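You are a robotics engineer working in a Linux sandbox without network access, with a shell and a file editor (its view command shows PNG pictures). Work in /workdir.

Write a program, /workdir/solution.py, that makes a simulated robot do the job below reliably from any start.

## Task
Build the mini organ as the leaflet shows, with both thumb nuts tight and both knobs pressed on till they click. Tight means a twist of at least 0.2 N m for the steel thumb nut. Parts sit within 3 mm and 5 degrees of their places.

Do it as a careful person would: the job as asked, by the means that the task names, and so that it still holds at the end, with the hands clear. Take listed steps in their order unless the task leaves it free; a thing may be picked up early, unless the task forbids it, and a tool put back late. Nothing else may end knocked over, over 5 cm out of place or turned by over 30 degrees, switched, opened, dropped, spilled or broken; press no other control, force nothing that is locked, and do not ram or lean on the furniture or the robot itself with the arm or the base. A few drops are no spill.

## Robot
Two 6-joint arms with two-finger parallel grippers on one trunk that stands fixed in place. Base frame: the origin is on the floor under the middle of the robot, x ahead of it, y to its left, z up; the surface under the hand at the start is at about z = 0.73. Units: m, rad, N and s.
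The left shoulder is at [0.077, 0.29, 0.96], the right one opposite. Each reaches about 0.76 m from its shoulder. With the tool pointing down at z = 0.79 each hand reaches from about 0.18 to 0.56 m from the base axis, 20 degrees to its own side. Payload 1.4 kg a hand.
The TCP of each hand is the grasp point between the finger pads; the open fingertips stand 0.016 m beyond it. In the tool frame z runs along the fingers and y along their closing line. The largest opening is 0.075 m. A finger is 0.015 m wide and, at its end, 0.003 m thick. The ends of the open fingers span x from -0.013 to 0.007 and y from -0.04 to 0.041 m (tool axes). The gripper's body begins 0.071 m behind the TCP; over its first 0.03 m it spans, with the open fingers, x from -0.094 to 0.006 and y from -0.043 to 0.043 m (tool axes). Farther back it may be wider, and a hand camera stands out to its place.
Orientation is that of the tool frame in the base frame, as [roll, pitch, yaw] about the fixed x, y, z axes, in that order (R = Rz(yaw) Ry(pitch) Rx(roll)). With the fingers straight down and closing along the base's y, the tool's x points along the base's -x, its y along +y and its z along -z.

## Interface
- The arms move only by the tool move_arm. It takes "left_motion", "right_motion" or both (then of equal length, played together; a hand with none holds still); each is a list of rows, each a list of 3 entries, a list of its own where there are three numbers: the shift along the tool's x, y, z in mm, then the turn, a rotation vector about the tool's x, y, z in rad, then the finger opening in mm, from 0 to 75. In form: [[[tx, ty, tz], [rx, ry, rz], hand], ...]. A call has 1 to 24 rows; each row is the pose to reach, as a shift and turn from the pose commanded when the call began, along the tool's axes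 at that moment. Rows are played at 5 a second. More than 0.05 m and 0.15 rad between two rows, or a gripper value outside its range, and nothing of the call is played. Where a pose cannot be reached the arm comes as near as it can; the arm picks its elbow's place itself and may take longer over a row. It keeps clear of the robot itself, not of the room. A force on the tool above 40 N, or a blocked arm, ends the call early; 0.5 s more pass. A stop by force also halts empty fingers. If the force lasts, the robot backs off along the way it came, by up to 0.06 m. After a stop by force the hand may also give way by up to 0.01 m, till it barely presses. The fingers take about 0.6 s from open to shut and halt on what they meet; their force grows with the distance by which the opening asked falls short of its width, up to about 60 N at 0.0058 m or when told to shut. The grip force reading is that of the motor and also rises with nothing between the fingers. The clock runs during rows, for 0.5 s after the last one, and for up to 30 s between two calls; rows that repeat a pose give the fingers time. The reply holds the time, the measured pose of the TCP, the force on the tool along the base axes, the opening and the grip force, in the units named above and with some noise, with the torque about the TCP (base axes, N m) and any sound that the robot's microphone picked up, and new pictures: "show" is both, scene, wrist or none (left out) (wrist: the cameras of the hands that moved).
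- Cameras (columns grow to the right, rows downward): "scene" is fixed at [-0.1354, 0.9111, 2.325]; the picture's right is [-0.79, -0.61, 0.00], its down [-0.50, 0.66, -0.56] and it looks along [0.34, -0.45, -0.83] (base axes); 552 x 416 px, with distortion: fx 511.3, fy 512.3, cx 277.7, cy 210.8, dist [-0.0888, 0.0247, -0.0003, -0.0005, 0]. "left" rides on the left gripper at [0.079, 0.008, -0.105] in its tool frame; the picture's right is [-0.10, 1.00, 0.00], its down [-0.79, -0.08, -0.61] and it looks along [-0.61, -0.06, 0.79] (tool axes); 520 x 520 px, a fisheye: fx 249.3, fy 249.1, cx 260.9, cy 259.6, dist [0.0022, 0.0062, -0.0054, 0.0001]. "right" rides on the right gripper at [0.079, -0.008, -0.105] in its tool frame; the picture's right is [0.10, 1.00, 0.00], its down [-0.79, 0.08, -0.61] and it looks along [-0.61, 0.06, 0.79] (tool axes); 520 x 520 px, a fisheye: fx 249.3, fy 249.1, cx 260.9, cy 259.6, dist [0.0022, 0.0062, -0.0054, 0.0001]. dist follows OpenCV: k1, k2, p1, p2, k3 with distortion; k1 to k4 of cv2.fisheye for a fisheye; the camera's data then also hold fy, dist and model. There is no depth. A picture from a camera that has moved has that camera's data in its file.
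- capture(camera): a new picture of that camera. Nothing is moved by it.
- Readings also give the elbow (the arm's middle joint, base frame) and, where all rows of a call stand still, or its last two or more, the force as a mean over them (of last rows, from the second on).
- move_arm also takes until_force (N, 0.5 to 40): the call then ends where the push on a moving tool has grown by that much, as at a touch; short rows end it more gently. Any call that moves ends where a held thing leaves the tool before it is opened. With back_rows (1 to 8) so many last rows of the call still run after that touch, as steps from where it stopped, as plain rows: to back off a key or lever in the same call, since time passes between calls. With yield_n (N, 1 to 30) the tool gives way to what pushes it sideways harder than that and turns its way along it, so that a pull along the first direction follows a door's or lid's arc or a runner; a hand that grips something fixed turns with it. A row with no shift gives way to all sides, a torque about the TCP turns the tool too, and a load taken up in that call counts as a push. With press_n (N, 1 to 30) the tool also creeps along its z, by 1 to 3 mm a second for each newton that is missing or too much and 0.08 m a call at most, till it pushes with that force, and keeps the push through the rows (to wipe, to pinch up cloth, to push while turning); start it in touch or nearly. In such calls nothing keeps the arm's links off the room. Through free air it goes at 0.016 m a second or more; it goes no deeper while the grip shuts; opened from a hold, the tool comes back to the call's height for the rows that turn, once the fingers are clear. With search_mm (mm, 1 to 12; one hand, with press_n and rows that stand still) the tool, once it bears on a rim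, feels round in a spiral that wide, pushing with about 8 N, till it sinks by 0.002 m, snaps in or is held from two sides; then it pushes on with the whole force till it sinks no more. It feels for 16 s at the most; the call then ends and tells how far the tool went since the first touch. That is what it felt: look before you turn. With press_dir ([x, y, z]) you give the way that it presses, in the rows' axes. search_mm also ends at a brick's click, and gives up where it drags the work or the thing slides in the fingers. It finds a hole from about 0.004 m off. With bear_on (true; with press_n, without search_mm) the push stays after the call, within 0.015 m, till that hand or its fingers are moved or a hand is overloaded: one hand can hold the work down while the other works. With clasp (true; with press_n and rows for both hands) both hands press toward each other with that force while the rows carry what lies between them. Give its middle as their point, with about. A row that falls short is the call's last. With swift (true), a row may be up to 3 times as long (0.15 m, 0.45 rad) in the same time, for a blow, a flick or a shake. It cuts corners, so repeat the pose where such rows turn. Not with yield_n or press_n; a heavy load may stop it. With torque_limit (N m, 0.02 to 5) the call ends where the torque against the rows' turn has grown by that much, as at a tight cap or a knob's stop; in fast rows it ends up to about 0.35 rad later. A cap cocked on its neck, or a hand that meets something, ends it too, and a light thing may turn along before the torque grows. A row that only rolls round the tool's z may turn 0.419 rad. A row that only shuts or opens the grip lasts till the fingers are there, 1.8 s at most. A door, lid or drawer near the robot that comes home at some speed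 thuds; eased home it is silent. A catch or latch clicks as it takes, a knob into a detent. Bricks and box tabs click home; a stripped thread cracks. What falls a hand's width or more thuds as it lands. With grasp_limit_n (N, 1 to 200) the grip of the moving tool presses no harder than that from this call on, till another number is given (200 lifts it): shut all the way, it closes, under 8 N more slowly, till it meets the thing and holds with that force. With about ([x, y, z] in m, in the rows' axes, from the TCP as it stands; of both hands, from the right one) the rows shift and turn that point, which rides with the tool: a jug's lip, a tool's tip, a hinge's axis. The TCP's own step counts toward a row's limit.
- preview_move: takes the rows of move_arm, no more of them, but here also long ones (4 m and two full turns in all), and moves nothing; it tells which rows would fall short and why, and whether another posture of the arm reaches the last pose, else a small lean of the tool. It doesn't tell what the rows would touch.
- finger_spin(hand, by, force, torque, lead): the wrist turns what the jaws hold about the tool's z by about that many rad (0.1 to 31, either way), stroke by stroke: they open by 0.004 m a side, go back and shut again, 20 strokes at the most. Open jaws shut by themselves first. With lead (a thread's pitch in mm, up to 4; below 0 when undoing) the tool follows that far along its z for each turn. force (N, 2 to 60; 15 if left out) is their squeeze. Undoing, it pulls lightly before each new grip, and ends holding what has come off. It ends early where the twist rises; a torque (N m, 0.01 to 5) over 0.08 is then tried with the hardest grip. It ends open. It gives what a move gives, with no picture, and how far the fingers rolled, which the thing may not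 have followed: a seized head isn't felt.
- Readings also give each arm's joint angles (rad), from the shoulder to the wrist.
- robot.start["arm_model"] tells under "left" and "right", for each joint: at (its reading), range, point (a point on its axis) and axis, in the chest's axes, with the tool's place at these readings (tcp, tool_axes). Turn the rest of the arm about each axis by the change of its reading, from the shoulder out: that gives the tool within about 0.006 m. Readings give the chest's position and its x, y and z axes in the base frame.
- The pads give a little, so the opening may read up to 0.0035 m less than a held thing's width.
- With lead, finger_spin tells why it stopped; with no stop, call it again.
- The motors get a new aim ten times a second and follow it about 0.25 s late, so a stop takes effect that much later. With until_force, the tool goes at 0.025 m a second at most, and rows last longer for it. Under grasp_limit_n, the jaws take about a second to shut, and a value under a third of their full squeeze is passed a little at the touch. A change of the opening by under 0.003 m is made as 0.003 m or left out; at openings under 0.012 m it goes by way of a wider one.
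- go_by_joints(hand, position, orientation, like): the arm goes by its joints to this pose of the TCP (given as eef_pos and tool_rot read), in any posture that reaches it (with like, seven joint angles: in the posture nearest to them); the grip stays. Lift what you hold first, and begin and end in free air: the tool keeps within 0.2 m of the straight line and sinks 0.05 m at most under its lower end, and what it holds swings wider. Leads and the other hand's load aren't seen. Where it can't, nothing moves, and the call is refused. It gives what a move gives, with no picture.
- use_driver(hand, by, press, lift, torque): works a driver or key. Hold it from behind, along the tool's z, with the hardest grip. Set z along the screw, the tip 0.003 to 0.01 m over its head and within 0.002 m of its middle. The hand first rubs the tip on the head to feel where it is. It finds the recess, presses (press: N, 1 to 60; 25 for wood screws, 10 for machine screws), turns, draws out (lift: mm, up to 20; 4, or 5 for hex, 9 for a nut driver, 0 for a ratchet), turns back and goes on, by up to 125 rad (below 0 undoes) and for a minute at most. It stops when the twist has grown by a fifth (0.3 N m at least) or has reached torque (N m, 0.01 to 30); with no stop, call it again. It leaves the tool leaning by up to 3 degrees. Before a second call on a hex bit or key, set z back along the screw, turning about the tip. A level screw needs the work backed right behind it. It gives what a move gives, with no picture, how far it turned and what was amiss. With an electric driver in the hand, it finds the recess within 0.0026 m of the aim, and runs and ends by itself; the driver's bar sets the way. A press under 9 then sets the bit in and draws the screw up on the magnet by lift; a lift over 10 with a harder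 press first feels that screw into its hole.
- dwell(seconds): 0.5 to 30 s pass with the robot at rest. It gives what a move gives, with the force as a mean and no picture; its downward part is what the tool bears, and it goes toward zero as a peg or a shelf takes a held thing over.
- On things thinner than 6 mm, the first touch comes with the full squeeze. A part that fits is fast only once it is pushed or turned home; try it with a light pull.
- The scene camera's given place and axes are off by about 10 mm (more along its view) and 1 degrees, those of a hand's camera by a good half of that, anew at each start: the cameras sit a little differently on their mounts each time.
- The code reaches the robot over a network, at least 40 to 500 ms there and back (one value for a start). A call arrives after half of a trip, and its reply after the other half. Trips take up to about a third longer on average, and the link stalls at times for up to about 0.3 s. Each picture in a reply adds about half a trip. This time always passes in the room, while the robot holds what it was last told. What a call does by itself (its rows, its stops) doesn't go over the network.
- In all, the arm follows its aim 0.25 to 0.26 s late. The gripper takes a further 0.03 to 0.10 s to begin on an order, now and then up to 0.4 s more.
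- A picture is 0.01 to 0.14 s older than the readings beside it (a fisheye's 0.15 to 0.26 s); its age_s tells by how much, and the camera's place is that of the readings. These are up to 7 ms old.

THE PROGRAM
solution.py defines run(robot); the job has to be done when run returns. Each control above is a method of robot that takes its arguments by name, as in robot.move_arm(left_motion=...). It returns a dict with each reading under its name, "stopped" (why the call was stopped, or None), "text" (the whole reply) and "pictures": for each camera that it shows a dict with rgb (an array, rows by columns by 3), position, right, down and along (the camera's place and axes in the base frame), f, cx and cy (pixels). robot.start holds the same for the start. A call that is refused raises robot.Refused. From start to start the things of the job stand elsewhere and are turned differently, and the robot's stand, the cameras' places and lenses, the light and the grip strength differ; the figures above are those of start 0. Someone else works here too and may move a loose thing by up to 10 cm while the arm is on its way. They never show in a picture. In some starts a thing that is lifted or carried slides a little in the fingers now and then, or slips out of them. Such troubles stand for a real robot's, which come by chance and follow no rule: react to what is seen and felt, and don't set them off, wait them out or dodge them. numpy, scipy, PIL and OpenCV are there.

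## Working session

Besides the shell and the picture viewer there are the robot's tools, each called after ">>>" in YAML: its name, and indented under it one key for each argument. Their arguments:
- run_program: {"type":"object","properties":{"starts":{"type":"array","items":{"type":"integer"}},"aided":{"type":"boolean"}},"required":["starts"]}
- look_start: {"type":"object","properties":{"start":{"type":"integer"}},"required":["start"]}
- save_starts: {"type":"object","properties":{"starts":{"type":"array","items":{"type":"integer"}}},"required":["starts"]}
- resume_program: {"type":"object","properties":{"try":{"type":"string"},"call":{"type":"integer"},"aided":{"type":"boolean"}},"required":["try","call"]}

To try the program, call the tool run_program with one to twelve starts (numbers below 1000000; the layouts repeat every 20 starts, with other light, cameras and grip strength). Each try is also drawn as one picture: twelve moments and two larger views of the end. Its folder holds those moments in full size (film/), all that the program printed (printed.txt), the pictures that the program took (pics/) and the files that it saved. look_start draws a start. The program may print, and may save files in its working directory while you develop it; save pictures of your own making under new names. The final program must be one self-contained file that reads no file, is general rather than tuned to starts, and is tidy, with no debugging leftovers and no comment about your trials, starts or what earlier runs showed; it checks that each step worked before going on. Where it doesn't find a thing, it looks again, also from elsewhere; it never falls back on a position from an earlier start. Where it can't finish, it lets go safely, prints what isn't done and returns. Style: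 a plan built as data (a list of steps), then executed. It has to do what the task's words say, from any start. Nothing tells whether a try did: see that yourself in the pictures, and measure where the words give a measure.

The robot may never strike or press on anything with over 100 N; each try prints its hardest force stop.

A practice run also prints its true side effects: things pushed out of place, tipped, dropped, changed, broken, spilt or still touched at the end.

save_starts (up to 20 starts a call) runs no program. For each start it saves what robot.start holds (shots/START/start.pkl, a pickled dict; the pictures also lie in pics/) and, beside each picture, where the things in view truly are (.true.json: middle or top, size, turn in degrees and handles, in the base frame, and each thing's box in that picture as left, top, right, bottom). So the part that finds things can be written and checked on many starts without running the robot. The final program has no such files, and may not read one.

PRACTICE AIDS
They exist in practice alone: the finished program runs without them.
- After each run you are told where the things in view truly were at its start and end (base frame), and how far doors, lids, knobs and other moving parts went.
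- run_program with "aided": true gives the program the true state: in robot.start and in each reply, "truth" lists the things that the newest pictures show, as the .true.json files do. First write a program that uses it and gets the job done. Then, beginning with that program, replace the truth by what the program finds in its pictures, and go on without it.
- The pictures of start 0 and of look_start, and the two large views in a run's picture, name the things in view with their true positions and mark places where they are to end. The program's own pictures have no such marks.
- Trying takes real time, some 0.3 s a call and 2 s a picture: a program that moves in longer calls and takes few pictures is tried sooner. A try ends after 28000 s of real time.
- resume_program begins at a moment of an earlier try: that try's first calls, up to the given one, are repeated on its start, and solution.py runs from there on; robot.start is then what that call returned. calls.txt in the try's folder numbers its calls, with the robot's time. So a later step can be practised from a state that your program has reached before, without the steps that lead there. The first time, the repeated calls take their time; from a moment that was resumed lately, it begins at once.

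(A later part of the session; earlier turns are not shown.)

```bash
cd /workdir; cat src/50_scene*
```

```text
# ---------------------------------------------------------------- the scene

class Mat:
    """The outline of the mat, gathered from all pictures."""

    CELL, BORDER = 4., 37.

    def __init__(self):
        self.cells = np.dstack(np.meshgrid(np.arange(0, 900, self.CELL), np.arange(-800, 800, self.CELL), MAT_TOP))
        self.votes = np.zeros(self.cells.shape[:2])
        self.frame, self.half = shift(z=MAT_TOP), np.full(2, 1000.)

    def add(self, view, camera):
        points = apply(inverse(camera), self.cells)
        pixels = view.project(points)
        vote = view.read(view.chances['mat'], pixels) - view.read(view.chances['table'] + 0.2 * view.chances['pale'], pixels)
        steepness = (camera[2, 3] - MAT_TOP) / np.linalg.norm(points, axis=2)
        self.votes += (vote - 0.1) * view.holds(pixels) * (steepness - 0.45).clip(0) / (points ** 2).sum(2)
        solid = cv2.morphologyEx((self.votes > 0).astype(np.uint8), cv2.MORPH_OPEN, np.ones((3, 3), np.uint8))
        count, labels, stats, _ = cv2.connectedComponentsWithStats(solid)
        large = 1 + np.flatnonzero(stats[1:, cv2.CC_STAT_AREA] > 400)
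        if len(large):
            middle, size, angle = cv2.minAreaRect(self.cells[np.isin(labels, large), :2].astype(np.float32))
            self.frame, self.half = flat(*middle, MAT_TOP, angle * DEG), np.array(size) / 2

    def inside(self, points):
        """How far the points lie inside the outline."""
        return (self.half - abs(apply(inverse(self.frame), points)[..., :2])).min(-1)

    def nearest(self, place):
        """The point of the mat that is nearest to a place."""
        local = apply(inverse(self.frame), (*place[:2], MAT_TOP))[:2]
        return apply(self.frame, (*local.clip(-self.half, self.half), 0))

    def floor(self, points):
        return MAT_TOP - MAT_THICKNESS * (self.inside(points) < -2)

    def outward(self, point):
        """The direction from the point to the nearest edge."""
        local = apply(inverse(self.frame), point)[:2]
        axis = np.argmin(self.half - abs(local))
        return self.frame[:3, axis] * np.sign(local[axis])

    def supports(self, shape, frame):
        """Whether a thing can lie so: against the mat's edge, or level on the table, which goes on behind the mat."""
        middle = apply(frame, shape.middle)
        if abs(frame[2, :3]).max() < np.cos(4 * DEG):
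            return self.inside(apply(frame, shape.corners)).max() > -6
        return self.inside(middle) > -self.BORDER or self.outward(middle)[0] > 0.7

    def tour(self):
        """Places to look at, first along the edges at the sides, then along the others, then between them."""
        places = apply(self.frame, list(itertools.product(*(np.linspace(-h, h, 1 + round(h / 85)) for h in self.half - 25), [0])))
        return sorted(places, key=lambda place: (-round(abs(place[1] - self.frame[1, 3]) / (1.7 * self.half.max())),
                                                 self.inside(place) > 50, place[1] < 0))


class Scene:
    """The things that have been found, kept up to date from the pictures."""

    FLAT = spread((4, 4, 0.3), (0.3, 0.3, 4))

    def __init__(self, belief):
        self.belief, self.mat, self.things = belief, Mat(), []
        self.last_loss, self.surveyed = None, False

    @property
    def case(self):
        return next((thing for thing in self.things if thing.kind == 'case'), None)

    def loose(self, part=None):
        return [thing for thing in self.things if not thing.parent and thing.kind != 'case' and part in (None, thing.part)]

    def surplus(self, part):
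        return sum(thing.part == part for thing in self.things) - PARTS[part]

    def missing(self):
        """The patches of the parts of which fewer have been found than the job has."""
        return [patch for patch in PATCHES[1:] if sum(map(self.surplus, patch.kinds)) < 0]

    def forget(self, thing):
        self.last_loss = thing.pose[:3, 3] if thing.sure else self.last_loss
        self.things.remove(thing)
        self.belief.dismiss(thing)

    def restings(self, kind, frame):
        """The ways in which a thing may lie near a level frame: (pose, its deviations)."""
        shape, place = SHAPES[kind], frame[:3, 3]
        along = np.eye(3)[0 if PART_OF[kind] in KEYS else 1]
        inside = 99 if kind == 'case' else self.mat.inside(place)
        edge = np.cross(UP, self.mat.outward(place))
        turns = 1 if kind in ('case', 'strip', 'board', *ROUND) else 10 if PART_OF[kind] in ROUND else 2
        tips = np.array([] if inside > 8 else [0] * int(inside > -Mat.BORDER - 8) if kind in TOPPLED else [0, 5, 25, 45])
        level = self.FLAT * ((2.5, 2.5, 1, 1, 1, 1) if kind == 'case' else (1, 1, 1, 1, 1, 3) if turns > 2 else 1)

        def lowered(axes, floor):
            middle = axes @ shape.middle
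            return pose((place[0] - middle[0], place[1] - middle[1], floor - (shape.corners @ axes[2]).min()), axes)

        for yaw in np.arange(turns) * 2 * np.pi / turns:
            axes = frame[:3, :3] @ rot(yaw * UP)
            if inside > -6:
                yield lowered(axes, MAT_TOP), level
            for angle in tips * DEG:
                tipped = lowered(rot(edge * angle) @ axes, MAT_TOP - MAT_THICKNESS)
                points = apply(tipped, np.vstack([shape.points, shape.corners]))
                overlap = self.mat.inside(points[points[:, 2] < MAT_TOP]).max()
                if angle == 0 and overlap < 6 and self.mat.supports(shape, shift(*-10 * self.mat.outward(place)) @ tipped):
                    yield tipped, level
                elif angle > 0 and abs(overlap) < 4 + 3 / angle and kind in ROUND:
                    yield tipped, spread(3, (10, 10, 1))
                elif angle > 0 and abs(overlap) < 4 + 3 / angle and abs(tipped[2, :3] @ along) < 0.2:
                    yield tipped, spread(3, 3 + 6 * along)


Sighting = namedtuple('Sighting', 'score kind resting deviations match')


class Look:
    """All that is learnt from one picture."""

    NOISE = np.diag(spread(0.2, 0.1) ** 2)
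    # How far a held thing may creep in the fingers from one picture to the next.
    CREEP = {**dict.fromkeys(PARTS, spread((0.35, 0.35, 0.5), 0.5)), **dict.fromkeys(ROUND, spread((0.15, 0.15, 0.6), 0.3)),
             'black key': spread((0.05, 0.05, 0.3), 0.05)}

    def __init__(self, scene, hand, picture):
        self.scene, self.belief, self.hand = scene, scene.belief, hand
        self.view = View(picture, hand.balance, hand.camera)
        self.fingers = finger_shape(round(hand.gap), hand.side)
        self.matches, self.found = {}, set()

    def covers(self, but):
        back = inverse(self.hand.camera)
        return [(self.fingers, inverse(self.hand.mount))] + [
            (thing.shape, back @ thing.pose) for thing in self.scene.things if thing is not but]

    def noise(self, thing):
        """The covariance of a match's own error. Small round things, and dark ones in the dark fingers, are hard to place."""
        if thing.part not in ROUND and (thing.kind, thing.parent) != ('black key', self.hand):
            return self.NOISE
        along, across, tilt = (8, 0, 4) if thing.part in ROUND else (8, 0.7, 2)
        top = shift(z=12)
        sight = np.r_[along * unit((inverse(thing.pose @ top) @ self.hand.camera)[:3, 3]), 0, 0, 0]
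        return self.NOISE + carrier(top) @ (np.outer(sight, sight) + np.diag(spread(across, tilt) ** 2)) @ carrier(top).T

    def match(self, shape, frame, sway, noise, covers):
        link = carrier(inverse(frame)) @ (sway - self.hand.camera_sway())
        doubt = link @ self.belief.doubt @ link.T + noise
        if shape is SHAPES['case']:
            doubt = 2 * doubt + np.diag(doubt.diagonal())
        return Match(self.view, shape, inverse(self.hand.camera) @ frame, doubt, covers).fit(), link

    def follow_fingers(self):
        match, link = self.match(self.fingers, self.hand.pose, self.hand.sway(), np.diag(spread(0.5, 0.5) ** 2), [])
        if match.edges > 0.45 and match.paint > 0.75 and match.clear > 0.6:
            self.belief.learn(link, match, np.diag(spread(0.7, 0.7) ** 2))
            self.hand.finger_views += 1

    @staticmethod
    def believable(kind, match, expected=False):
        """Whether a match is good enough. For a thing that is expected there, good edges make up for doubtful paint."""
        least = {'black key': (0.35, 0.55), 'board': (0.42, 0.35), 'case': (0.45, 0.45), 'nut': (0.55, 0.35), 'nut on its side': (0.4, 0.5)}
        edges, paint = least.get(kind, (0.5, 0.5))
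        paint -= expected * np.clip(match.edges - 0.5, 0, paint / 2)
        return match.visible and match.edges > edges and match.paint > paint and match.surprise < 5

    def follow(self, thing, slips=(spread((5, 5, 0.3), (0.3, 0.3, 4)),)):
        """Looks for a thing where it is expected, then as if it had slipped. None if it is out of sight."""
        covers, noise = self.covers(thing), self.noise(thing)
        least = 0.15 if self.scene.case in (thing, thing.parent) else 0.3
        for slip in (np.zeros(6), *slips):
            match, link = self.match(thing.shape, thing.pose, thing.sway(), noise + np.diag(slip ** 2), covers)
            if not slip.any() and (not match.visible or match.shown < least):
                return None
            self.matches.setdefault(thing, match)
            if self.believable(thing.kind, match, not slip.any()) and (match.shown > 1.5 * least or not slip.any()):
                self.belief.loosen(thing, 3 * slip)
                self.belief.learn(link, match, noise)
                self.matches[thing] = match
                self.found.add(thing)
                thing.seen_from.append(self.hand.camera[:3, 3])
                return True
        return False

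    def follow_all(self, target):
        """Follows the case, the target and what is held or lies near, and forgets the things that are plainly gone."""
        eye, case = self.hand.camera[:3, 3], self.scene.case
        if case:
            self.follow(case)
        for thing in self.scene.things:
            if thing.parent is self.hand and thing.kind in PARTS:
                self.belief.loosen(thing, self.CREEP[thing.kind])
                self.follow(thing, (spread((1.5, 1.5, 3), 3), spread(5, 8)))
            elif thing.parent is case and thing.kind == 'cover' and thing is not target:
                self.follow(thing, (spread(0.5, 0.3),))
        for thing in sorted(self.scene.loose(), key=lambda thing: length(thing.pose[:3, 3] - eye)):
            sight = eye - thing.pose[:3, 3]
            if thing in self.scene.things and (thing is target or length(sight) < 420 and unit(sight)[2] > 0.5):
                found = self.follow(thing)
                if found:
                    self.check_ends(thing)
                    self.reconsider(thing)
                elif found is False and self.is_gone(thing):
                    self.scene.forget(thing)
        if target and target.parent is case:
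            self.follow(target, (spread(3, 3),))

    def is_gone(self, thing):
        """Whether a thing that has not been found should have been, and no stranger of its paint is in front of it."""
        match = self.matches[thing]
        return match.shown > 0.8 and match.detail > 0.6 * thing.best_view and match.clear > 0.3

    def sighting(self, kind, resting, deviations, covers):
        """How well a thing that lies so explains the picture, or None if it is not convincing."""
        match = self.match(SHAPES[kind], resting, 0, np.diag(deviations ** 2), covers)[0]
        if not self.believable(kind, match) or match.clear < 0.6:
            return None
        on_mat = kind == 'case' or self.scene.mat.inside(resting[:3, 3]) > 0
        if not on_mat and PART_OF[kind] in KEYS and match.ends < 0.35 or kind == 'nut' and match.holes < 0.3:
            return None
        if not on_mat and (match.ground() < 0.3 or not self.scene.mat.supports(SHAPES[kind], self.hand.camera @ match.pose)):
            return None
        score = match.score - 0.07 * lean(resting)
        if kind in TOPPLED and not on_mat:
            score += 0.12 * self.scene.mat.outward(resting[:3, 3]) @ (resting @ TOPPLED[kind].frame)[:3, 2]
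        return Sighting(score, kind, resting, deviations, match) if score > (1.28 if on_mat and kind == 'black key' else 1.45) else None

    def identify(self, parts, frames, but=None):
        """The best of all parts and ways to lie at the frames, if any. Toppled ones are tried where there is cause."""
        covers, found = self.covers(but), []
        lacking = sum(thing.sure and thing.part in parts for thing in self.scene.things) < sum(PARTS[part] for part in parts)
        for kinds in (parts, [kind for kind in TOPPLED if PART_OF[kind] in parts]):
            found += filter(None, (self.sighting(kind, resting, deviations, covers)
                                   for kind in kinds for frame in frames for resting, deviations in self.scene.restings(kind, frame)
                                   if unit(self.hand.camera[:3, 3] - resting[:3, 3]) @ resting[:3, 2] > 0.4))
            if any(sighting.score > 1.7 for sighting in found) or not (self.scene.surveyed and (but or found or lacking)):
                break
        return max(found, key=lambda sighting: sighting.score, default=None)

    def unexplained(self):
        """A mask of the pixels that show neither the robot nor a thing already found."""
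        mask = self.view.open.copy()
        for shape, frame in self.covers(None):
            points = apply(frame, shape.points)
            pixels = self.view.project(points).round().astype(np.int32)
            for number in np.unique(shape.owner[points[:, 2] > 0]):
                outline = cv2.convexHull(pixels[(shape.owner == number) & (points[:, 2] > 0)])
                cv2.fillConvexPoly(mask, outline, 0)
        return cv2.erode(mask, np.ones((3, 3), np.uint8))

    def patches(self, patch):
        """Level frames at which a patch of a paint lies, the likeliest first."""
        free = self.unexplained()
        _, paint, heights, xs, ys, margin, ground = patch
        cell, size = 2., 400
        corner = self.hand.camera[:2, 3] + 80 * self.hand.camera[:2, 2] - cell * size / 2
        cells = np.dstack(np.meshgrid(*(corner[:, None] + cell * np.arange(size)), MAT_TOP)).astype(np.float32)
        tables = [cv2.resize(self.view.project(apply(inverse(self.hand.camera), cells[2::5, 2::5] + height * UP)), (size, size))
                  for height in heights]
        seen = np.min([self.view.read(free, pixels) for pixels in tables], axis=0)
        seen *= unit(self.hand.camera[:3, 3] - cells)[..., 2] > 0.55
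        painted = np.min([self.view.read(self.view.chances[paint], pixels) for pixels in tables], axis=0) * seen
        half = np.array([np.ptp(xs), np.ptp(ys)]) / 2
        stride = int(np.clip(half.min() / 8, 1, 4))
        spots = np.argwhere(cv2.blur(painted, (int(half.min()) * 2 - 3,) * 2)[::stride, ::stride] > 0.25) * stride
        spots = spots[self.scene.mat.inside(cells[tuple(spots.T)]) > -110].reshape(-1, 2)
        if not len(spots):
            return
        filled = np.array(list(itertools.product(*(np.linspace(-h, h, int(np.clip(h / 5, 3, 14))) for h in half))))
        rim = np.array([p for p in itertools.product(*(np.linspace(-h, h, int(np.clip(h / 8, 3, 10))) for h in half + margin))
                        if (abs(np.array(p)) > half + margin - 0.1).sum() == 1])
        yaws = np.arange(0, np.pi, max(5 * DEG, 8 / half.max()))
        ends = abs(rim[:, half.argmax()]) > half.max()

        def mean_at(image, points, yaw):
            steps = np.round(points @ rot(yaw * UP)[:2, :2].T / cell).astype(int) @ (1, size)
            return image.take(steps[:, None] + spots @ (size, 1), mode='clip').mean(0)

        guessed = painted + 0.3 * (1 - seen)
        scores = np.array([mean_at(guessed, filled, yaw) - 0.8 * mean_at(painted, rim[~ends], yaw)
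                           - 0.2 * mean_at(painted, rim[ends], yaw) for yaw in yaws])
        yaws, scores, places = yaws[scores.argmax(0)], scores.max(0), cells[tuple(spots.T)]
        for _ in range(25):
            best = scores.argmax()
            if scores[best] < (0.3 if paint == 'green' else 0.45):
                return
            frame = flat(*places[best], yaws[best])
            around = self.view.project(apply(inverse(self.hand.camera) @ frame, np.c_[rim, np.full(len(rim), heights[-1])]))[None]
            open_to_view = self.view.read(free, around)
            needed = ground * open_to_view.sum() * (0.5 if -Mat.BORDER < self.scene.mat.inside(places[best]) < 0 else 1)
            if (self.view.read(self.view.chances['ground'], around) * open_to_view).sum() >= needed:
                yield frame
            scores[(abs(apply(inverse(frame), places)[:, :2]) < half + margin + 3).all(1)] = 0

    def gaps_in_border(self):
        """The middles and lengths of the stretches where something unknown hides the table next to the mat."""
        mat, free = self.scene.mat, self.unexplained()
        for side in range(4):
            edge = mat.frame @ turn(z=side * np.pi / 2) @ shift(y=mat.half[1 - side % 2])
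            along = np.arange(-mat.half[side % 2] - 8, mat.half[side % 2] + 9, 2.)
            points = apply(edge, np.outer(along, (1, 0, 0)) + (0, 5, -2))
            pixels = self.view.project(apply(inverse(self.hand.camera), points))[None]
            seen = (self.view.read(free, pixels)[0] > 0.5) & (unit(self.hand.camera[:3, 3] - points)[:, 2] > 0.6)
            hidden = seen & (self.view.read(self.view.chances['grey'], pixels)[0] > 0.4)
            for first, last in np.flatnonzero(np.diff(np.r_[0, hidden, 0])).reshape(-1, 2):
                yield edge @ shift(along[first:last].mean()), 2. * (last - first)

    def discover(self, patches):
        """Adds the things that the picture shows and that are not yet known."""
        for patch in patches:
            for frame in self.patches(patch):
                self.consider(patch.kinds, [frame])
        for frame, extent in list(self.gaps_in_border()):
            for patch in patches:
                if patch.paint in ('pale', 'black') and abs(extent - np.ptp(patch.xs) - 12) < 0.3 * np.ptp(patch.xs) + 11:
                    self.consider(patch.kinds, [frame @ shift(y=out) for out in (3, 12, 21)])

    def discover_case(self):
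        for frame in itertools.islice(self.patches(PATCHES[0]), 1):
            frames = [frame @ turn(z=yaw * DEG) @ shift(-np.mean(PATCHES[0].xs)) for yaw in range(0, 360, 15)]
            self.consider(('case',), frames)

    def consider(self, kinds, frames):
        sighting = self.identify(kinds, frames)
        if sighting and sighting.match.shown > (0.5 if kinds == ('case',) else 0.7) and self.has_room(sighting):
            self.adopt(sighting)

    def has_room(self, sighting):
        points = apply(self.hand.camera @ sighting.match.pose, SHAPES[sighting.kind].points)
        return all((thing.shape.bounds.distance(apply(inverse(thing.pose), points)) < 0.5).mean() < 0.2 for thing in self.scene.things)

    def adopt(self, sighting, seen_from=()):
        free = np.where(sighting.deviations > spread(1, 1), spread(100, 30), sighting.deviations)
        thing = Thing(self.belief, sighting.kind, sighting.resting, free)
        self.belief.learn(carrier(inverse(thing.pose)) @ (thing.sway() - self.hand.camera_sway()), sighting.match, self.NOISE)
        for other in self.scene.loose():
            if thing.shape.bounds.distance(apply(inverse(thing.pose) @ other.pose, [other.shape.middle])) < 0:
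                self.scene.forget(other)
        self.scene.things.append(thing)
        self.matches[thing] = sighting.match
        thing.best_view, thing.seen_from = sighting.match.detail, [*seen_from, self.hand.camera[:3, 3]]

    def check_ends(self, thing):
        """Moves a long thing along its length, if it fits clearly better there."""
        slide = np.zeros(3) if thing.part in ROUND else self.matches[thing].slide()
        sighting = slide.any() and self.sighting(thing.kind, thing.pose @ shift(*slide), Scene.FLAT / 2, self.covers(thing))
        if sighting and sighting.match.score > self.matches[thing].score + 0.12:
            thing.correct(np.r_[slide, 0, 0, 0])
            self.belief.loosen(thing, Scene.FLAT)
            self.follow(thing)

    def reconsider(self, thing):
        """Decides anew what a thing is and which way round it lies, if this is the best view of it so far."""
        match = self.matches[thing]
        if match.detail > 1.15 * thing.best_view and match.shown > 0.85:
            thing.best_view = match.detail
            level = flat(*apply(thing.pose, thing.shape.middle)[:2], MAT_TOP, heading(thing.pose))
            sighting = self.identify(look_alikes(thing.part), [level], thing)
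            if sighting and (sighting.kind != thing.kind or length(offset(thing.pose, sighting.resting)[3:]) > 1):
                self.scene.forget(thing)
                self.found.discard(thing)
                self.adopt(sighting, thing.seen_from)
```

```bash
cd /workdir; cat src/60_motion* src/70_grasps*
```

```text
# ---------------------------------------------------------------- moving an arm

WIDE_OPEN = 75.
PADS = (0, 0, FINGER_TIP - 5)
TRAVEL_HEIGHT = MAT_TOP + 122


class Stuck(Exception):
    """Something that was tried has not worked."""


def aloft(tools, most=1000.):
    """The tool poses lifted to where a hand and its load pass over the work, or by so much on the way there.

    Near the robot's chest the way leads outward and higher, and fingers that point back at it are turned down.
    """
    high = np.array(tools).reshape(-1, 4, 4)
    x, z = high[:, 0, 3], high[:, 2, 3]
    outward = (CHEST_FRONT + 100 - x).clip(0)
    rise = (TRAVEL_HEIGHT + 0.3 * (CHEST_FRONT + 200 - x - outward).clip(0) - z).clip(1)
    share = (most / rise).clip(0, 1)
    angles = share * (np.arcsin(-high[:, 0, 2]) - 10 * DEG).clip(0)
    high[:, :3, :3] = Rotation.from_rotvec(np.outer(angles, (0, -1, 0))).as_matrix() @ high[:, :3, :3]
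    x += share * outward
    z += share * rise
    return high.reshape(np.shape(tools))


class Arm(Hand):
    """A hand that can be moved. Goals are true poses of the tool; commands are what the robot is told.

    Each joint rests short of its command by a droop that changes slowly, by its friction and by what it pushes.
    """

    FRICTION = np.array([2.6, 5.9, 3., 2.5, 2., 2.8]) / 1000
    STIFFNESS = np.array([80, 80, 80, 10, 10, 10]) * 1000.
    MOST_ROWS = 22
    # The outline of the open gripper, from levels of z, half the width and the values of x.
    LEVELS = [(16, 40, (7, -6)), (2, 42, (7, -17)), (-13, 45, (7, -28)), (-27, 51, (7, -41)), (-41, 56, (7, -54)),
              (-57, 62, (7, -66)), (-70, 45, (-95,)), (-105, 45, (7, -95)), (-150, 40, (7, -95))]
    OUTLINE = np.array([(x, side * y, z, 1) for z, y, xs in LEVELS for x in xs for side in (1, -1)])

    def __init__(self, robot, belief, name):
        super().__init__(belief, robot.start, name)
        self.robot, self.reply, self.sounds = robot, robot.start, ''
        self.command, self.opening = self.reading, WIDE_OPEN
        self.droop, self.trail = np.zeros(6), np.zeros(6)
        self.usable = (self.chain.limits + (0.02, -0.02)).T

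    def strain(self, tools):
        """How awkward each of a stack of tool poses is; endless where it cannot be taken."""
        tools = np.reshape(tools, (-1, 4, 4))
        base, flange = (inverse(nudged(np.eye(4), self.errors[part])) for part in (self.BASE, self.FLANGE))
        joints = self.chain.solve(base @ tools @ flange) - self.joint_errors(self.chain.home)
        spare = np.minimum(joints - self.chain.limits[:, 0], self.chain.limits[:, 1] - joints).min(1) - 0.04
        bent = joints[:, 2] - 0.61
        x, y, z, _ = (tools @ np.c_[self.mount[:, 3], self.OUTLINE.T]).transpose(1, 0, 2)
        radii = np.r_[26, np.zeros(len(self.OUTLINE))]
        over_or_under = np.maximum(z - CHEST_TOP, CHEST_BOTTOM - z).clip(0)
        off_chest = np.maximum(np.hypot((x - CHEST_FRONT).clip(0), over_or_under), abs(y) - CHEST_SIDE - 20) - radii - 9
        off_shoulder = np.hypot(x - self.chain.points[0, 0], y - self.chain.points[0, 1]) - radii - 74
        own_side = tools[:, 1, 3] * self.side + (tools[:, 0, 3] - 180).clip(50, 220)
        margins = np.array([spare / 0.15, bent / 0.4, off_chest.min(1) / 15, off_shoulder.min(1) / 20, own_side / 100])
        return np.where((margins > 0).all(0), 3 * ((1 - margins).clip(0) ** 2).sum(0), np.inf)

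    def joints_for(self, tool):
        """The joint readings at which the tool truly has a pose."""
        reading = tool @ inverse(self.pose) @ self.reading
        for _ in range(4):
            reading = reading @ inverse(self.corrected(reading, self.chain.solve(reading)[0])) @ tool
        return self.chain.solve(reading)[0]

    def trailing(self, trail, change):
        """How far friction keeps the joints behind their command, once that has changed by so much."""
        full = self.FRICTION * np.sign(change)
        return full + (trail - full) * np.exp(-abs(change) / (1.5 * self.FRICTION))

    def yielding(self, joints, push, at=PADS):
        """How far the joints give while a point of the tool pushes with a force."""
        tool, points, axes = self.chain.forward(joints)
        return np.cross(axes, apply(tool, at) - points) @ push / self.STIFFNESS

    def take_reply(self, reply):
        """Takes in the readings, and tells whether the call ran to its end."""
        self.reply = reply
        self.sounds += str(reply.get('heard', ''))
        self.take_readings(reply)
        if reply['stopped'] or 'as far as' in reply['text']:
            self.command, self.trail, self.reply = self.reading, np.zeros(6), dict(reply, pictures={})
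            return False
        return True

    def play(self, commands, touching=False, **options):
        """Sends one call of rows. Unless the hand may touch something, the droop is learnt from it."""
        steps = [offset(self.command, command) for command in commands]
        told = self.chain.solve([self.command] + commands)
        rows = [[step[:3].tolist(), step[3:].tolist(), float(self.opening)] for step in steps]
        reply = self.robot.move_arm(**{self.name + '_motion': rows}, **options)
        self.command = pose(commands[-1][:3, 3], rot(rotvec(commands[-1])))
        if not self.take_reply(reply):
            return False
        for change in np.diff(told, axis=0):
            self.trail = self.trailing(self.trail, change)
        if not touching:
            surplus = told[-1] - self.chain.solve(self.reading)[0] - self.trail - self.droop
            self.droop = (self.droop + min(0.4 + length(told[-1] - told[0]), 0.8) * surplus).clip(-0.04, 0.04)
        return True

    def legs(self, start, end, pace):
        """Eased rows from one command to another, in pieces that fit into a call. The wrist keeps off the shoulder."""
        first, last = self.chain.solve([start, end])
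        wrist = apply(inverse(self.chain.tool), self.chain.centre)
        spokes = [(apply(frame, wrist) - self.chain.points[0])[:2] for frame in (start, end)]
        errors = [offset(self.chain.forward(joints)[0], frame) for joints, frame in ((first, start), (last, end))]

        def between(share):
            frame = nudged(self.chain.forward(first + share * (last - first))[0], errors[0] + share * (errors[1] - errors[0]))
            straight = start + share * (end - start)
            spoke = spokes[0] + share * (spokes[1] - spokes[0])
            least = min(length(spokes[0]) + share * (length(spokes[1]) - length(spokes[0])), 240)
            return shift(*apply(straight - frame, wrist)[:2] + unit(spoke) * max(least - length(spoke), 0), (straight - frame)[2, 3]) @ frame

        marks = [between(share) for share in np.linspace(0, 1, 17)]
        needed = 16 * np.pi / 2 * max(max(length(step[:3]) / pace, length(step[3:]) / 0.14) for step in map(offset, marks, marks[1:]))
        count = max(needed, min(1 + 3 * np.sqrt(needed), 10))
        pieces = int(np.ceil(count / self.MOST_ROWS))
        eased = (1 - np.cos(np.linspace(0, np.pi, int(np.ceil(count / pieces)) + 1)[1:])) / 2
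        return [[between((piece + share) / pieces) for share in eased] for piece in range(pieces)]

    def go(self, *tools, push=(0, 0, 0), pace=40., touching=False, **options):
        """Goes through the poses, coming to rest at each, and tells whether nothing stopped it."""
        touching = touching or any(push)
        start, trail, rows = self.command, self.trail, []
        for tool in tools:
            wanted, told = self.joints_for(tool), self.chain.solve(start)[0]
            aim, joints = wanted + self.droop + self.yielding(wanted, push), told
            for _ in range(8):
                joints = aim + self.trailing(trail, joints - told)
            end = self.chain.forward(joints.clip(*self.usable))[0]
            for leg in self.legs(start, end, pace):
                if len(rows + leg) > self.MOST_ROWS:
                    if not self.play(rows, touching):
                        return False
                    rows = []
                rows += leg
            start, trail = end, self.trailing(trail, joints - told)
        return self.play(rows + rows[-1:], touching, **options)

    def travel(self, tool, **options):
        """Goes to a pose by way of the free air over the table."""
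        far = length((tool - self.pose)[:2, 3]) > 25 or length(offset(self.pose, tool)[3:]) > 0.2
        above = [aloft(end) for end in (self.pose, tool) if far and end[2, 3] < aloft(end)[2, 3] - 12]
        return self.go(*above, tool, **options)

    def rise(self, **options):
        return self.go(aloft(shift(z=10) @ self.pose), **options)

    def miss(self, tool):
        """Where the fingertips are, from where a pose of the tool would have them."""
        return apply(self.pose - tool, (0, 0, FINGER_TIP))

    def set_fingers(self, opening, **options):
        self.opening = min(opening, WIDE_OPEN)
        return self.play([self.command], touching=True, **options)

    def sweep(self, tools, push=(0, 0, 0), at=PADS, **options):
        """Lets the fingers come to their opening, then goes through poses close to each other without a rest."""
        commands, told, trail = [self.command], self.chain.solve(self.command)[0], self.trail
        for wanted in map(self.joints_for, tools):
            aim = wanted + self.droop + self.yielding(wanted, push, at)
            trail = self.trailing(trail, aim + trail - told)
            told = aim + trail
            commands.append(self.chain.forward(told.clip(*self.usable))[0])
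        return self.play(commands + commands[-1:], touching=True, swift=True, **options)

    @property
    def twist(self):
        """The torque with which the hand turns something clockwise, in N m."""
        return self.reply[self.name + '_wrist_torque'][2]

    def picture(self):
        """The picture that came with the last move, or else a new one."""
        if self.name not in self.reply['pictures']:
            self.play([self.command], touching=True)
            return self.robot.capture(camera=self.name)['pictures'][self.name]
        return self.reply['pictures'][self.name]

    def viewpoint(self, place, yaw):
        """A pose from which the camera looks down on a place, as nearly along the yaw as is easy."""
        options = list(itertools.product(range(-80, 241, 40), range(-10, 41, 10), range(-90, 91, 30)))
        tools = aloft([flat(*place[:2], MAT_TOP + 139 + max(pitch, 0), yaw + aside * DEG) @ shift(-back) @ pointing(0, pitch * DEG)
                       for back, pitch, aside in options])
        cameras = tools @ self.mount
        eyes = cameras[:, :3, 3]
        ahead = (unit((*place[:2], MAT_TOP) - eyes) * cameras[:, :3, 2]).sum(1)
        costs = self.strain(tools) + abs(np.array(options)) @ (1 / 100, 1 / 60, 1 / 60) + 10 * (0.8 - ahead).clip(0)
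        costs += (CHEST_FRONT + 20 - eyes[:, 0]).clip(0) / 8
        return tools[costs.argmin()] if np.isfinite(costs.min()) else None

    def park(self):
        rest = shift(270, self.side * 400, MAT_TOP + 200) @ pointing(self.side * 0.3, 0.15)
        if length((rest - self.pose)[:3, 3]) > 30:
            self.travel(rest)


# ---------------------------------------------------------------- choosing grasps and places

# A grasp has the tool's pose in the thing's frame, the width that it spans, its cost, how the thing
# has to lean when it is put down, and the kind that it is after that.
Grasp = namedtuple('Grasp', 'tool width cost rest outcome')
Move = namedtuple('Move', 'cost thing arm grasp taken place seat')
HOVER = 70.


def holds(kind):
    """Where an upright thing may be taken: the fingertips' place, the width there, the tool's yaw, and a cost."""
    if kind in WHITE_KEYS:
        left, right = TAIL_CUTS[kind]
        middle, width = (right - left) / 2, 22.3 - left - right
        return ([((x, middle, z), width, 0, cost) for x, z, cost in ((-12, 4, 0), (-2, 4, 0.1), (-8, 9.5, 0.15), (22, 5, 0.4), (52, 4, 0.9))]
                + [((-48, 0, 5), 22.3, 0, 0.9)])
    return {
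        'black key': [((x, 0, z), 10.3, 0, cost) for x, z, cost in ((0, 17.5, 0), (-25, 17.5, 0.5), (33, 6, 0.9))],
        'strip': [((0, y, 0.8), 13.8, 90, abs(y) / 80) for y in (0, 25, -25, 50, -50)],
        'board': [((0, 0, 7), 23.8, 0, 0), ((0, 0, 6), 13.6, 90, 0.1)],
        'cover': [((0, y, z), 58.5, 90, abs(y) / 70 + z / 30) for y in (0, 23.5, -23.5, 50, -50, 80, -80) for z in (2.5, 5.2)],
        'nut': [((0, 0, 4.5), 24, yaw, 0) for yaw in range(0, 180, 30)],
        'knob': [((0, 0, 4.5), 21.5, yaw, 0) for yaw in range(0, 180, 30)],
        'case': [((-89, y, 14), 6, 90, 0) for y in (0, 20, -20, 40, -40, 60, -60)]
        + [((x, y, 22), 23.2, 0, 0.3) for x in (-78, -45, -10) for y in (106.1, -106.1)],
    }[kind]


def upright_grasps(kind):
    for (tips, width, yaw, cost), flip, pitch in itertools.product(holds(kind), (0, 180), (-37, -30, -20, -10, 0, 5, 10, 20, 30, 38, 45)):
        tool = shift(*tips) @ shift(z=5 * abs(np.sin(pitch * DEG))) @ pointing((yaw + flip) * DEG, pitch * DEG) @ shift(z=-FINGER_TIP)
        if all(gripper_shape(round(width + 2)).distance(apply(inverse(tool @ shift(x)), SHAPES[kind].points)).min() > 0 for x in (-2, 2)):
            yield Grasp(tool, width, cost + (abs(pitch) / 12 if kind in ROUND else abs(pitch - 4) / 70), np.eye(4), kind)


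# How a toppled part is taken, in its upright frame: the point between the pads, how far the tips go beyond it,
# the way that they close, the width, and the leans from which the part falls upright by itself.
TOPPLED_HOLDS = {
    **dict.fromkeys(WHITE_KEYS, [((x, 0, 8), 3, (0, 0, 1), 16, (32,)) for x in (-42, -5)]),
    'black key': [((-13, 0, 21.4), 0.5, (0.987, 0, 0.16), 67, (3, 10))],
    'nut': [((0, 0, 8.5), 5, (1, 0, 0), 24, (15, 30)), ((0, 0, 7), 5, (0, 0, 1), 14, ())],
    'knob': [((0, 0, 8), 5, (1, 0, 0), 21.5, (15, 30)), ((0, 0, 7.9), 5, (0, 0, 1), 15.8, ())],
}


def toppled_grasps(kind):
    """The grasps that set a toppled part upright, and those that only move it to where that is easier."""
    part, frame = TOPPLED[kind]
    for (point, depth, closing, width, leans), flip, pitch in itertools.product(TOPPLED_HOLDS[part], (1, -1), (-37, -28, -15, 0, 15, 30, 44)):
        across = flip * frame[:3, :3] @ closing
        tool = shift(*apply(frame, point)) @ pointing(np.arctan2(-across[0], across[1]), pitch * DEG) @ shift(z=depth - FINGER_TIP)
        yield Grasp(tool, width, 5 + abs(pitch) / 50, np.eye(4), kind)
        for angle in leans:
            rest = turn(*unit(np.cross(UP, frame[:3, 2])) * angle * DEG) @ inverse(frame)
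            rest = shift(z=-apply(rest, SHAPES[kind].corners)[:, 2].min()) @ rest
            if apply(rest @ tool, gripper_shape(round(width)).corners)[:, 2].min() > 1:
                yield Grasp(tool, width, (pitch / 50) ** 2 + (np.pi - lean(rest @ tool)) ** 2 + angle / 60, rest, part)


@lru_cache(maxsize=None)
def grasps(kind):
    return list(toppled_grasps(kind) if kind in TOPPLED else upright_grasps(kind))


def askew(grasp, yaw, roll):
    """The tool's pose for taking a thing at a slant, which the closing fingers then straighten."""
    tips = shift(*apply(grasp.tool, (0, 0, FINGER_TIP)))
    lift = shift(z=max((grasp.width / 2 + 6) * abs(roll) * DEG + 0.8 - tips[2, 3], 0))
    return lift @ tips @ turn(z=yaw * DEG) @ turn(*np.cross(grasp.tool[:3, 1], UP) * roll * DEG) @ inverse(tips) @ grasp.tool


class Planner:
    """Finds the arm and the grasp that take a thing to its seat, or to a spot from which that can be done."""

    SLANTS = [(yaw, roll) for yaw in (0, 18, -18, 36, -36, 54, -54) for roll in (0, 8, -8, 17, -17)]
    DETOUR = 2.

    def __init__(self, scene, arms):
        self.scene, self.arms = scene, arms

    def room(self, tool, gap, bodies):
        """How far the gripper stays from some bodies, each a kind and a pose; up to 12 mm."""
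        gripper, least = gripper_shape(round(gap)), 12.
        for kind, frame in bodies:
            shape, between = OBSTACLES[kind], inverse(frame) @ tool
            if length(between[:3, 3] - shape.middle) < shape.radius + 170:
                points = apply(between, gripper.points)
                points = points[shape.bounds.distance(points) < 12]
                if len(points):
                    least = min(least, shape.distance(points).min(), gripper.distance(apply(inverse(between), shape.points)).min())
        corners = apply(tool, gripper.corners)
        return least if (corners[:, 2] > self.scene.mat.floor(corners)).all() else -1.

    def others(self, thing):
        return [(other.kind, other.pose) for other in self.scene.things if other is not thing]

    def opening(self, thing, frame, tool, width):
        """The opening that leaves the fingers most room around a thing at a pose, and that room."""
        bodies, best = self.others(thing) + [(thing.kind, frame)], (width + 6, -9.)
        for gap in sorted({min(WIDE_OPEN, width + extra) for extra in (26, 18, 12, 7)}, reverse=True):
            if best[1] < (gap - width) / 2:
                best = max(best, (gap, self.room(frame @ tool, gap, bodies)), key=lambda option: option[1])
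        return best

    def drop(self, thing, seat, grasp, heights):
        """The first of some heights over its seat at which the fingers have room to let the thing go; else endless."""
        return next((height for height in heights
                     if self.room(self.scene.case.pose @ shift(z=height) @ seat @ grasp.tool, grasp.width + 4, self.others(thing)) > 0), np.inf)

    @staticmethod
    def strain(arm, tools):
        return np.maximum(arm.strain(tools), 0.5 * arm.strain(aloft(tools))).reshape(tools.shape[:-2])

    def pickups(self, thing, slants, choice=None):
        """All ways to take the thing up, as moves that lead nowhere yet."""
        options = [(grasp, askew(grasp, *slant), length(slant) / 12) for grasp in choice or grasps(thing.kind) for slant in slants]
        tools = thing.pose @ np.array([option[1] for option in options])
        strains = np.array([self.strain(arm, tools) for arm in self.arms]) + [option[2] for option in options]
        for failed in thing.failed_grasps:
            strains += 1 + 3 / (1 + (((tools - thing.pose @ failed) * (2, 2, 2, 1 / 15)) ** 2).sum((1, 2)))
        strains[:, tools[:, 2, 2] > -0.55] = np.inf
        moves = []
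        for number in np.argsort(strains.min(0) + [option[0].cost for option in options])[:70]:
            grasp, taken, _ = options[number]
            room = self.opening(thing, thing.pose, taken, grasp.width)[1] if np.isfinite(strains[:, number]).any() else 0
            if room > 1:
                straightened = taken @ inverse(grasp.tool)
                hit = self.in_the_way(thing, thing.pose @ straightened) if abs(heading(straightened)) > 0.1 else []
                cost = grasp.cost + max(0, 4 / room - 0.8) + 1.5 * len(hit) + 3 * (self.scene.case in hit)
                moves += [Move(cost + strain, thing, arm, grasp, taken, None, None)
                          for arm, strain in zip(self.arms, strains[:, number]) if np.isfinite(strain)]
        return moves

    def seatings(self, thing, seat):
        """All ways to set the thing on its seat, as moves that start nowhere yet."""
        part, moves = thing.part, []
        turns = 12 if part in ROUND else 2 if part in ('strip', 'board') else 1
        seats = np.array([seat @ turn(z=2 * np.pi * number / turns) for number in range(turns)])
        tools = (self.scene.case.pose @ seats)[:, None] @ np.array([grasp.tool for grasp in grasps(part)])
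        drops = (0, 3, 6.8) if part in WHITE_KEYS else (0, 2)
        for arm in self.arms:
            for grasp, strains in zip(grasps(part), self.strain(arm, tools).T):
                for number in np.argsort(strains)[:min(4, np.isfinite(strains).sum())]:
                    cost = 1.5 * strains[number] + 2 * grasp.cost + self.drop(thing, seats[number], grasp, drops) / 10
                    if np.isfinite(cost):
                        moves.append(Move(cost, thing, arm, grasp, None, None, seats[number]))
                        break
        return moves

    def spots(self, thing, outcome, reserved):
        """The free places on the mat for what a thing will be, and a cost for how tight each is."""
        mat, shape = self.scene.mat, SHAPES[outcome]
        free = ((mat.inside(mat.cells) > -4) & (mat.cells[..., 0] > CHEST_FRONT + 35)).astype(np.uint8)
        for corners in [apply(frame, SHAPES[kind].corners) for kind, frame in self.others(thing)] + reserved:
            cv2.fillConvexPoly(free, cv2.convexHull(np.round((corners - mat.cells[0, 0])[:, :2] / mat.CELL).astype(np.int32)), 0)
        clear = cv2.distanceTransform(free, cv2.DIST_L2, 3) * mat.CELL
        outline = np.array(list(itertools.product(*(np.linspace(low, high, int(2 + (high - low) / 18))
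                                                    for low, high in zip(shape.low[:2], shape.high[:2])), [0])))
        stride = 6 if thing.part in ROUND else 3
        cells = np.argwhere(clear[::stride, ::stride] > 14) * stride
        frames, costs = [], []
        for yaw in np.arange(0, 360, 30 if thing.part in ROUND else 15) * DEG + heading(mat.frame):
            steps = np.round(apply(turn(z=yaw), outline)[:, :2] / mat.CELL).astype(int) @ (1, clear.shape[1])
            gaps = clear.take(steps[:, None] + cells @ (clear.shape[1], 1), mode='clip').min(0)
            kept = (gaps > 13) & ((gaps < 26) | (cells % 6 == 0).all(1))
            frames += [flat(*mat.cells[row, column], yaw) for row, column in cells[kept]]
            costs += list(((36 if outcome == thing.kind else 70) - gaps[kept]).clip(0) / 12)
        return np.reshape(frames, (-1, 4, 4)), np.array(costs)

    def cheapest_at(self, moves, frames):
        """For each frame, the least cost of one of the moves with the thing put there, and that move's number."""
        tools = [move.grasp.rest @ move.grasp.tool for move in moves]
        rows = 2 if moves[0].grasp.outcome in ROUND else slice(3)
        unlike = {(moves[n].arm, *tools[n][rows, :3].round(2).flat, round(tools[n][1, 3] / 120)): n
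                  for n in np.argsort([-move.cost for move in moves])}
        best = list(unlike.values())
        costs = np.array([moves[n].cost + self.strain(moves[n].arm, frames @ tools[n]) for n in best])
        return costs.min(0), np.array(best)[costs.argmin(0)]

    def reach_cost(self, frames):
        """How hard it is to work straight down on the studs and shafts, with the case at each of the frames."""
        total = 0
        for x, y, toll in ((STUD_X, STUD_Y, 1), (SHAFT_X, SHAFT_Y, 0.12)):
            for side in (1, -1):
                total += np.min([arm.strain(frames @ shift(x, side * y, 85) @ pointing(-0.3 * arm.side, pitch * DEG)) + pitch * toll
                                 for arm in self.arms for pitch in (0, 5, 10, 20)], axis=0).clip(0, 20)
        return total

    @staticmethod
    def swept(thing, frame):
        """The corners of the area that a thing crosses as it slides to a frame, with a margin."""
        corners = thing.shape.bounds.corners + 15 * np.sign(thing.shape.bounds.corners)
        return np.vstack([apply(thing.pose, corners), apply(frame, corners)])

    def in_the_way(self, thing, frame):
        hull = ConvexHull(self.swept(thing, frame)[:, :2]).equations
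        return [other for other in self.scene.things if other is not thing and not other.parent
                and (apply(other.pose, other.shape.points)[:, :2] @ hull[:, :2].T + hull[:, 2]).max(1).min() < 0]

    def handy_place(self):
        """Where the case is best worked on, weighing the reach against the trouble of getting it there."""
        case = self.scene.case
        steps = np.array(list(itertools.product(range(-140, 1, 10), range(-130, 131, 10))))
        frames = np.array([shift(*step) @ case.pose for step in steps])
        costs = self.reach_cost(frames) + np.linalg.norm(steps, axis=1) / 100 + steps.any(1)
        costs[[self.scene.mat.inside(apply(frame, case.shape.bounds.corners)).min() < -7 or frame[0, 3] < 335 for frame in frames]] += 99
        return min((cost + sum(0.7 + (other.kind in WHITE_KEYS) for other in self.in_the_way(case, frame)), n, frame)
                   for n, (cost, frame) in enumerate(zip(costs, frames)) if cost < costs.min() + 4)[2]

    def plan_pull(self, frame):
        """The best move that draws the case to a frame, held where the pull does not turn it; or None."""
        case = self.scene.case
        way = unit((inverse(case.pose) @ frame)[:3, 3])
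        ahead = [grasp._replace(cost=grasp.cost + abs(np.cross(way, tips)[2]) / 20)
                 for grasp in grasps('case') for tips in [apply(grasp.tool, (0, 0, FINGER_TIP))] if way @ tips > 70]
        moves = [move._replace(cost=move.cost + self.strain(move.arm, frame @ move.grasp.tool), place=frame)
                 for move in self.pickups(case, self.SLANTS[:1], ahead)]
        return min((move for move in moves if np.isfinite(move.cost)), key=lambda move: move.cost, default=None)

    def plan_rake(self, thing):
        """The best move that draws a far thing nearer with both fingertips behind it, or None."""
        middle, moves = apply(thing.pose, thing.shape.middle), []
        across = wrapped(2 * heading(thing.pose) + np.pi * (thing.part in KEYS)) / 2
        behind = flat(*middle[:2], self.scene.mat.floor(middle) + 6, across)
        behind = behind @ shift(apply(inverse(behind) @ thing.pose, thing.shape.corners)[:, 0].max() + 20)
        for step in itertools.product(range(-200, -20, 25), (0, 25, -25, 50, -50)):
            place = shift(*step) @ thing.pose
            others = self.in_the_way(thing, place)
            if self.scene.case not in others and self.scene.mat.inside(apply(place, thing.shape.corners)).min() > 0:
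                for arm, pitch in itertools.product(self.arms, (10, 20, 30, 38)):
                    tool = behind @ pointing(0, pitch * DEG) @ shift(z=-FINGER_TIP)
                    cost = arm.strain([tool, shift(*step) @ tool]).sum() + len(others) + abs(step[1] / step[0]) * 4 + pitch / 50
                    cost += abs(length((place[:3, 3] - arm.chain.points[0])[:2]) - 400) / 15
                    if np.isfinite(cost) and self.room(tool, WIDE_OPEN, self.others(None)) > 1:
                        moves.append(Move(cost, thing, arm, None, inverse(thing.pose) @ tool, place, None))
        return min(moves, key=lambda move: move.cost, default=None)

    def plan_put(self, pickups, seatings, reserved):
        """The best of the pickups with a free spot to end at, from which the thing can be taken on; or None."""
        thing, outcome = pickups[0].thing, pickups[0].grasp.outcome
        frames, costs = self.spots(thing, outcome, list(reserved))
        if not len(frames):
            return None
        first, numbers = self.cheapest_at(pickups, frames)
        if not seatings or outcome in TOPPLED:
            seatings = [Move(grasp.cost, thing, arm, grasp._replace(rest=np.eye(4)), None, None, None)
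                        for arm in self.arms for grasp in grasps(outcome) if grasp.outcome == thing.part]
        relays = [Move(grasp.cost + 2 * self.DETOUR, thing, arm, grasp._replace(rest=np.eye(4)), None, None, None)
                  for arm in {move.arm for move in seatings} - {move.arm for move in pickups} for grasp in grasps(outcome)]
        costs += first + self.cheapest_at(seatings + relays, frames)[0].clip(0, 14) + self.DETOUR
        costs += sum(np.linalg.norm((frames - end.pose)[:, :2, 3], axis=1) for end in (thing, self.scene.case)) / 1500
        for number in np.argsort(costs)[:min(300, np.isfinite(costs).sum())]:
            move = pickups[numbers[number]]._replace(cost=costs[number], place=frames[number])
            if self.room(shift(z=3) @ move.place @ move.grasp.rest @ move.grasp.tool, move.grasp.width + 7, self.others(thing)) > 3:
                return move
        return None

    def plan(self, thing, seat, reserved=(), beat=np.inf):
        """The best next move for a thing, or None. Without a seat it is only put out of the reserved areas."""
        pickups = self.pickups(thing, self.SLANTS[:1])
        if min((move.cost for move in pickups), default=9) > 2.5:
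            pickups += self.pickups(thing, self.SLANTS[1:])
        seatings = [] if seat is None else self.seatings(thing, seat)
        moves = [pickup._replace(cost=pickup.cost + seating.cost, seat=seating.seat) for pickup in pickups for seating in seatings
                 if pickup.arm is seating.arm and pickup.grasp is seating.grasp]
        for outcome in sorted({thing.part, thing.kind} if seatings or seat is None else ()):
            some = [move for move in pickups if move.grasp.outcome == outcome]
            least = min((move.cost for move in some), default=np.inf) + min((move.cost for move in seatings), default=0)
            if least + self.DETOUR < min([move.cost for move in moves] + [beat]):
                moves += filter(None, [self.plan_put(some, seatings, reserved)])
        return min((move for move in moves if move.cost < beat), key=lambda move: move.cost, default=None)

    def plan_strokes(self, tool_at):
        """The arm that can best turn a nut, and the yaws at which its clockwise strokes begin and end."""
        yaws, options = np.arange(2 * np.pi, -2 * np.pi, -0.1), []
        for arm in self.arms:
            strains = self.strain(arm, np.array([tool_at(yaw) for yaw in yaws]))
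            for count in range(14, 38):
                worst = np.lib.stride_tricks.sliding_window_view(strains, count).max(1)
                options.append((worst.min() + 100 / count, arm, yaws[worst.argmin()], yaws[worst.argmin() + count - 1]))
        cost, *best = min(options, key=lambda option: option[0])
        return best if np.isfinite(cost) else None
```

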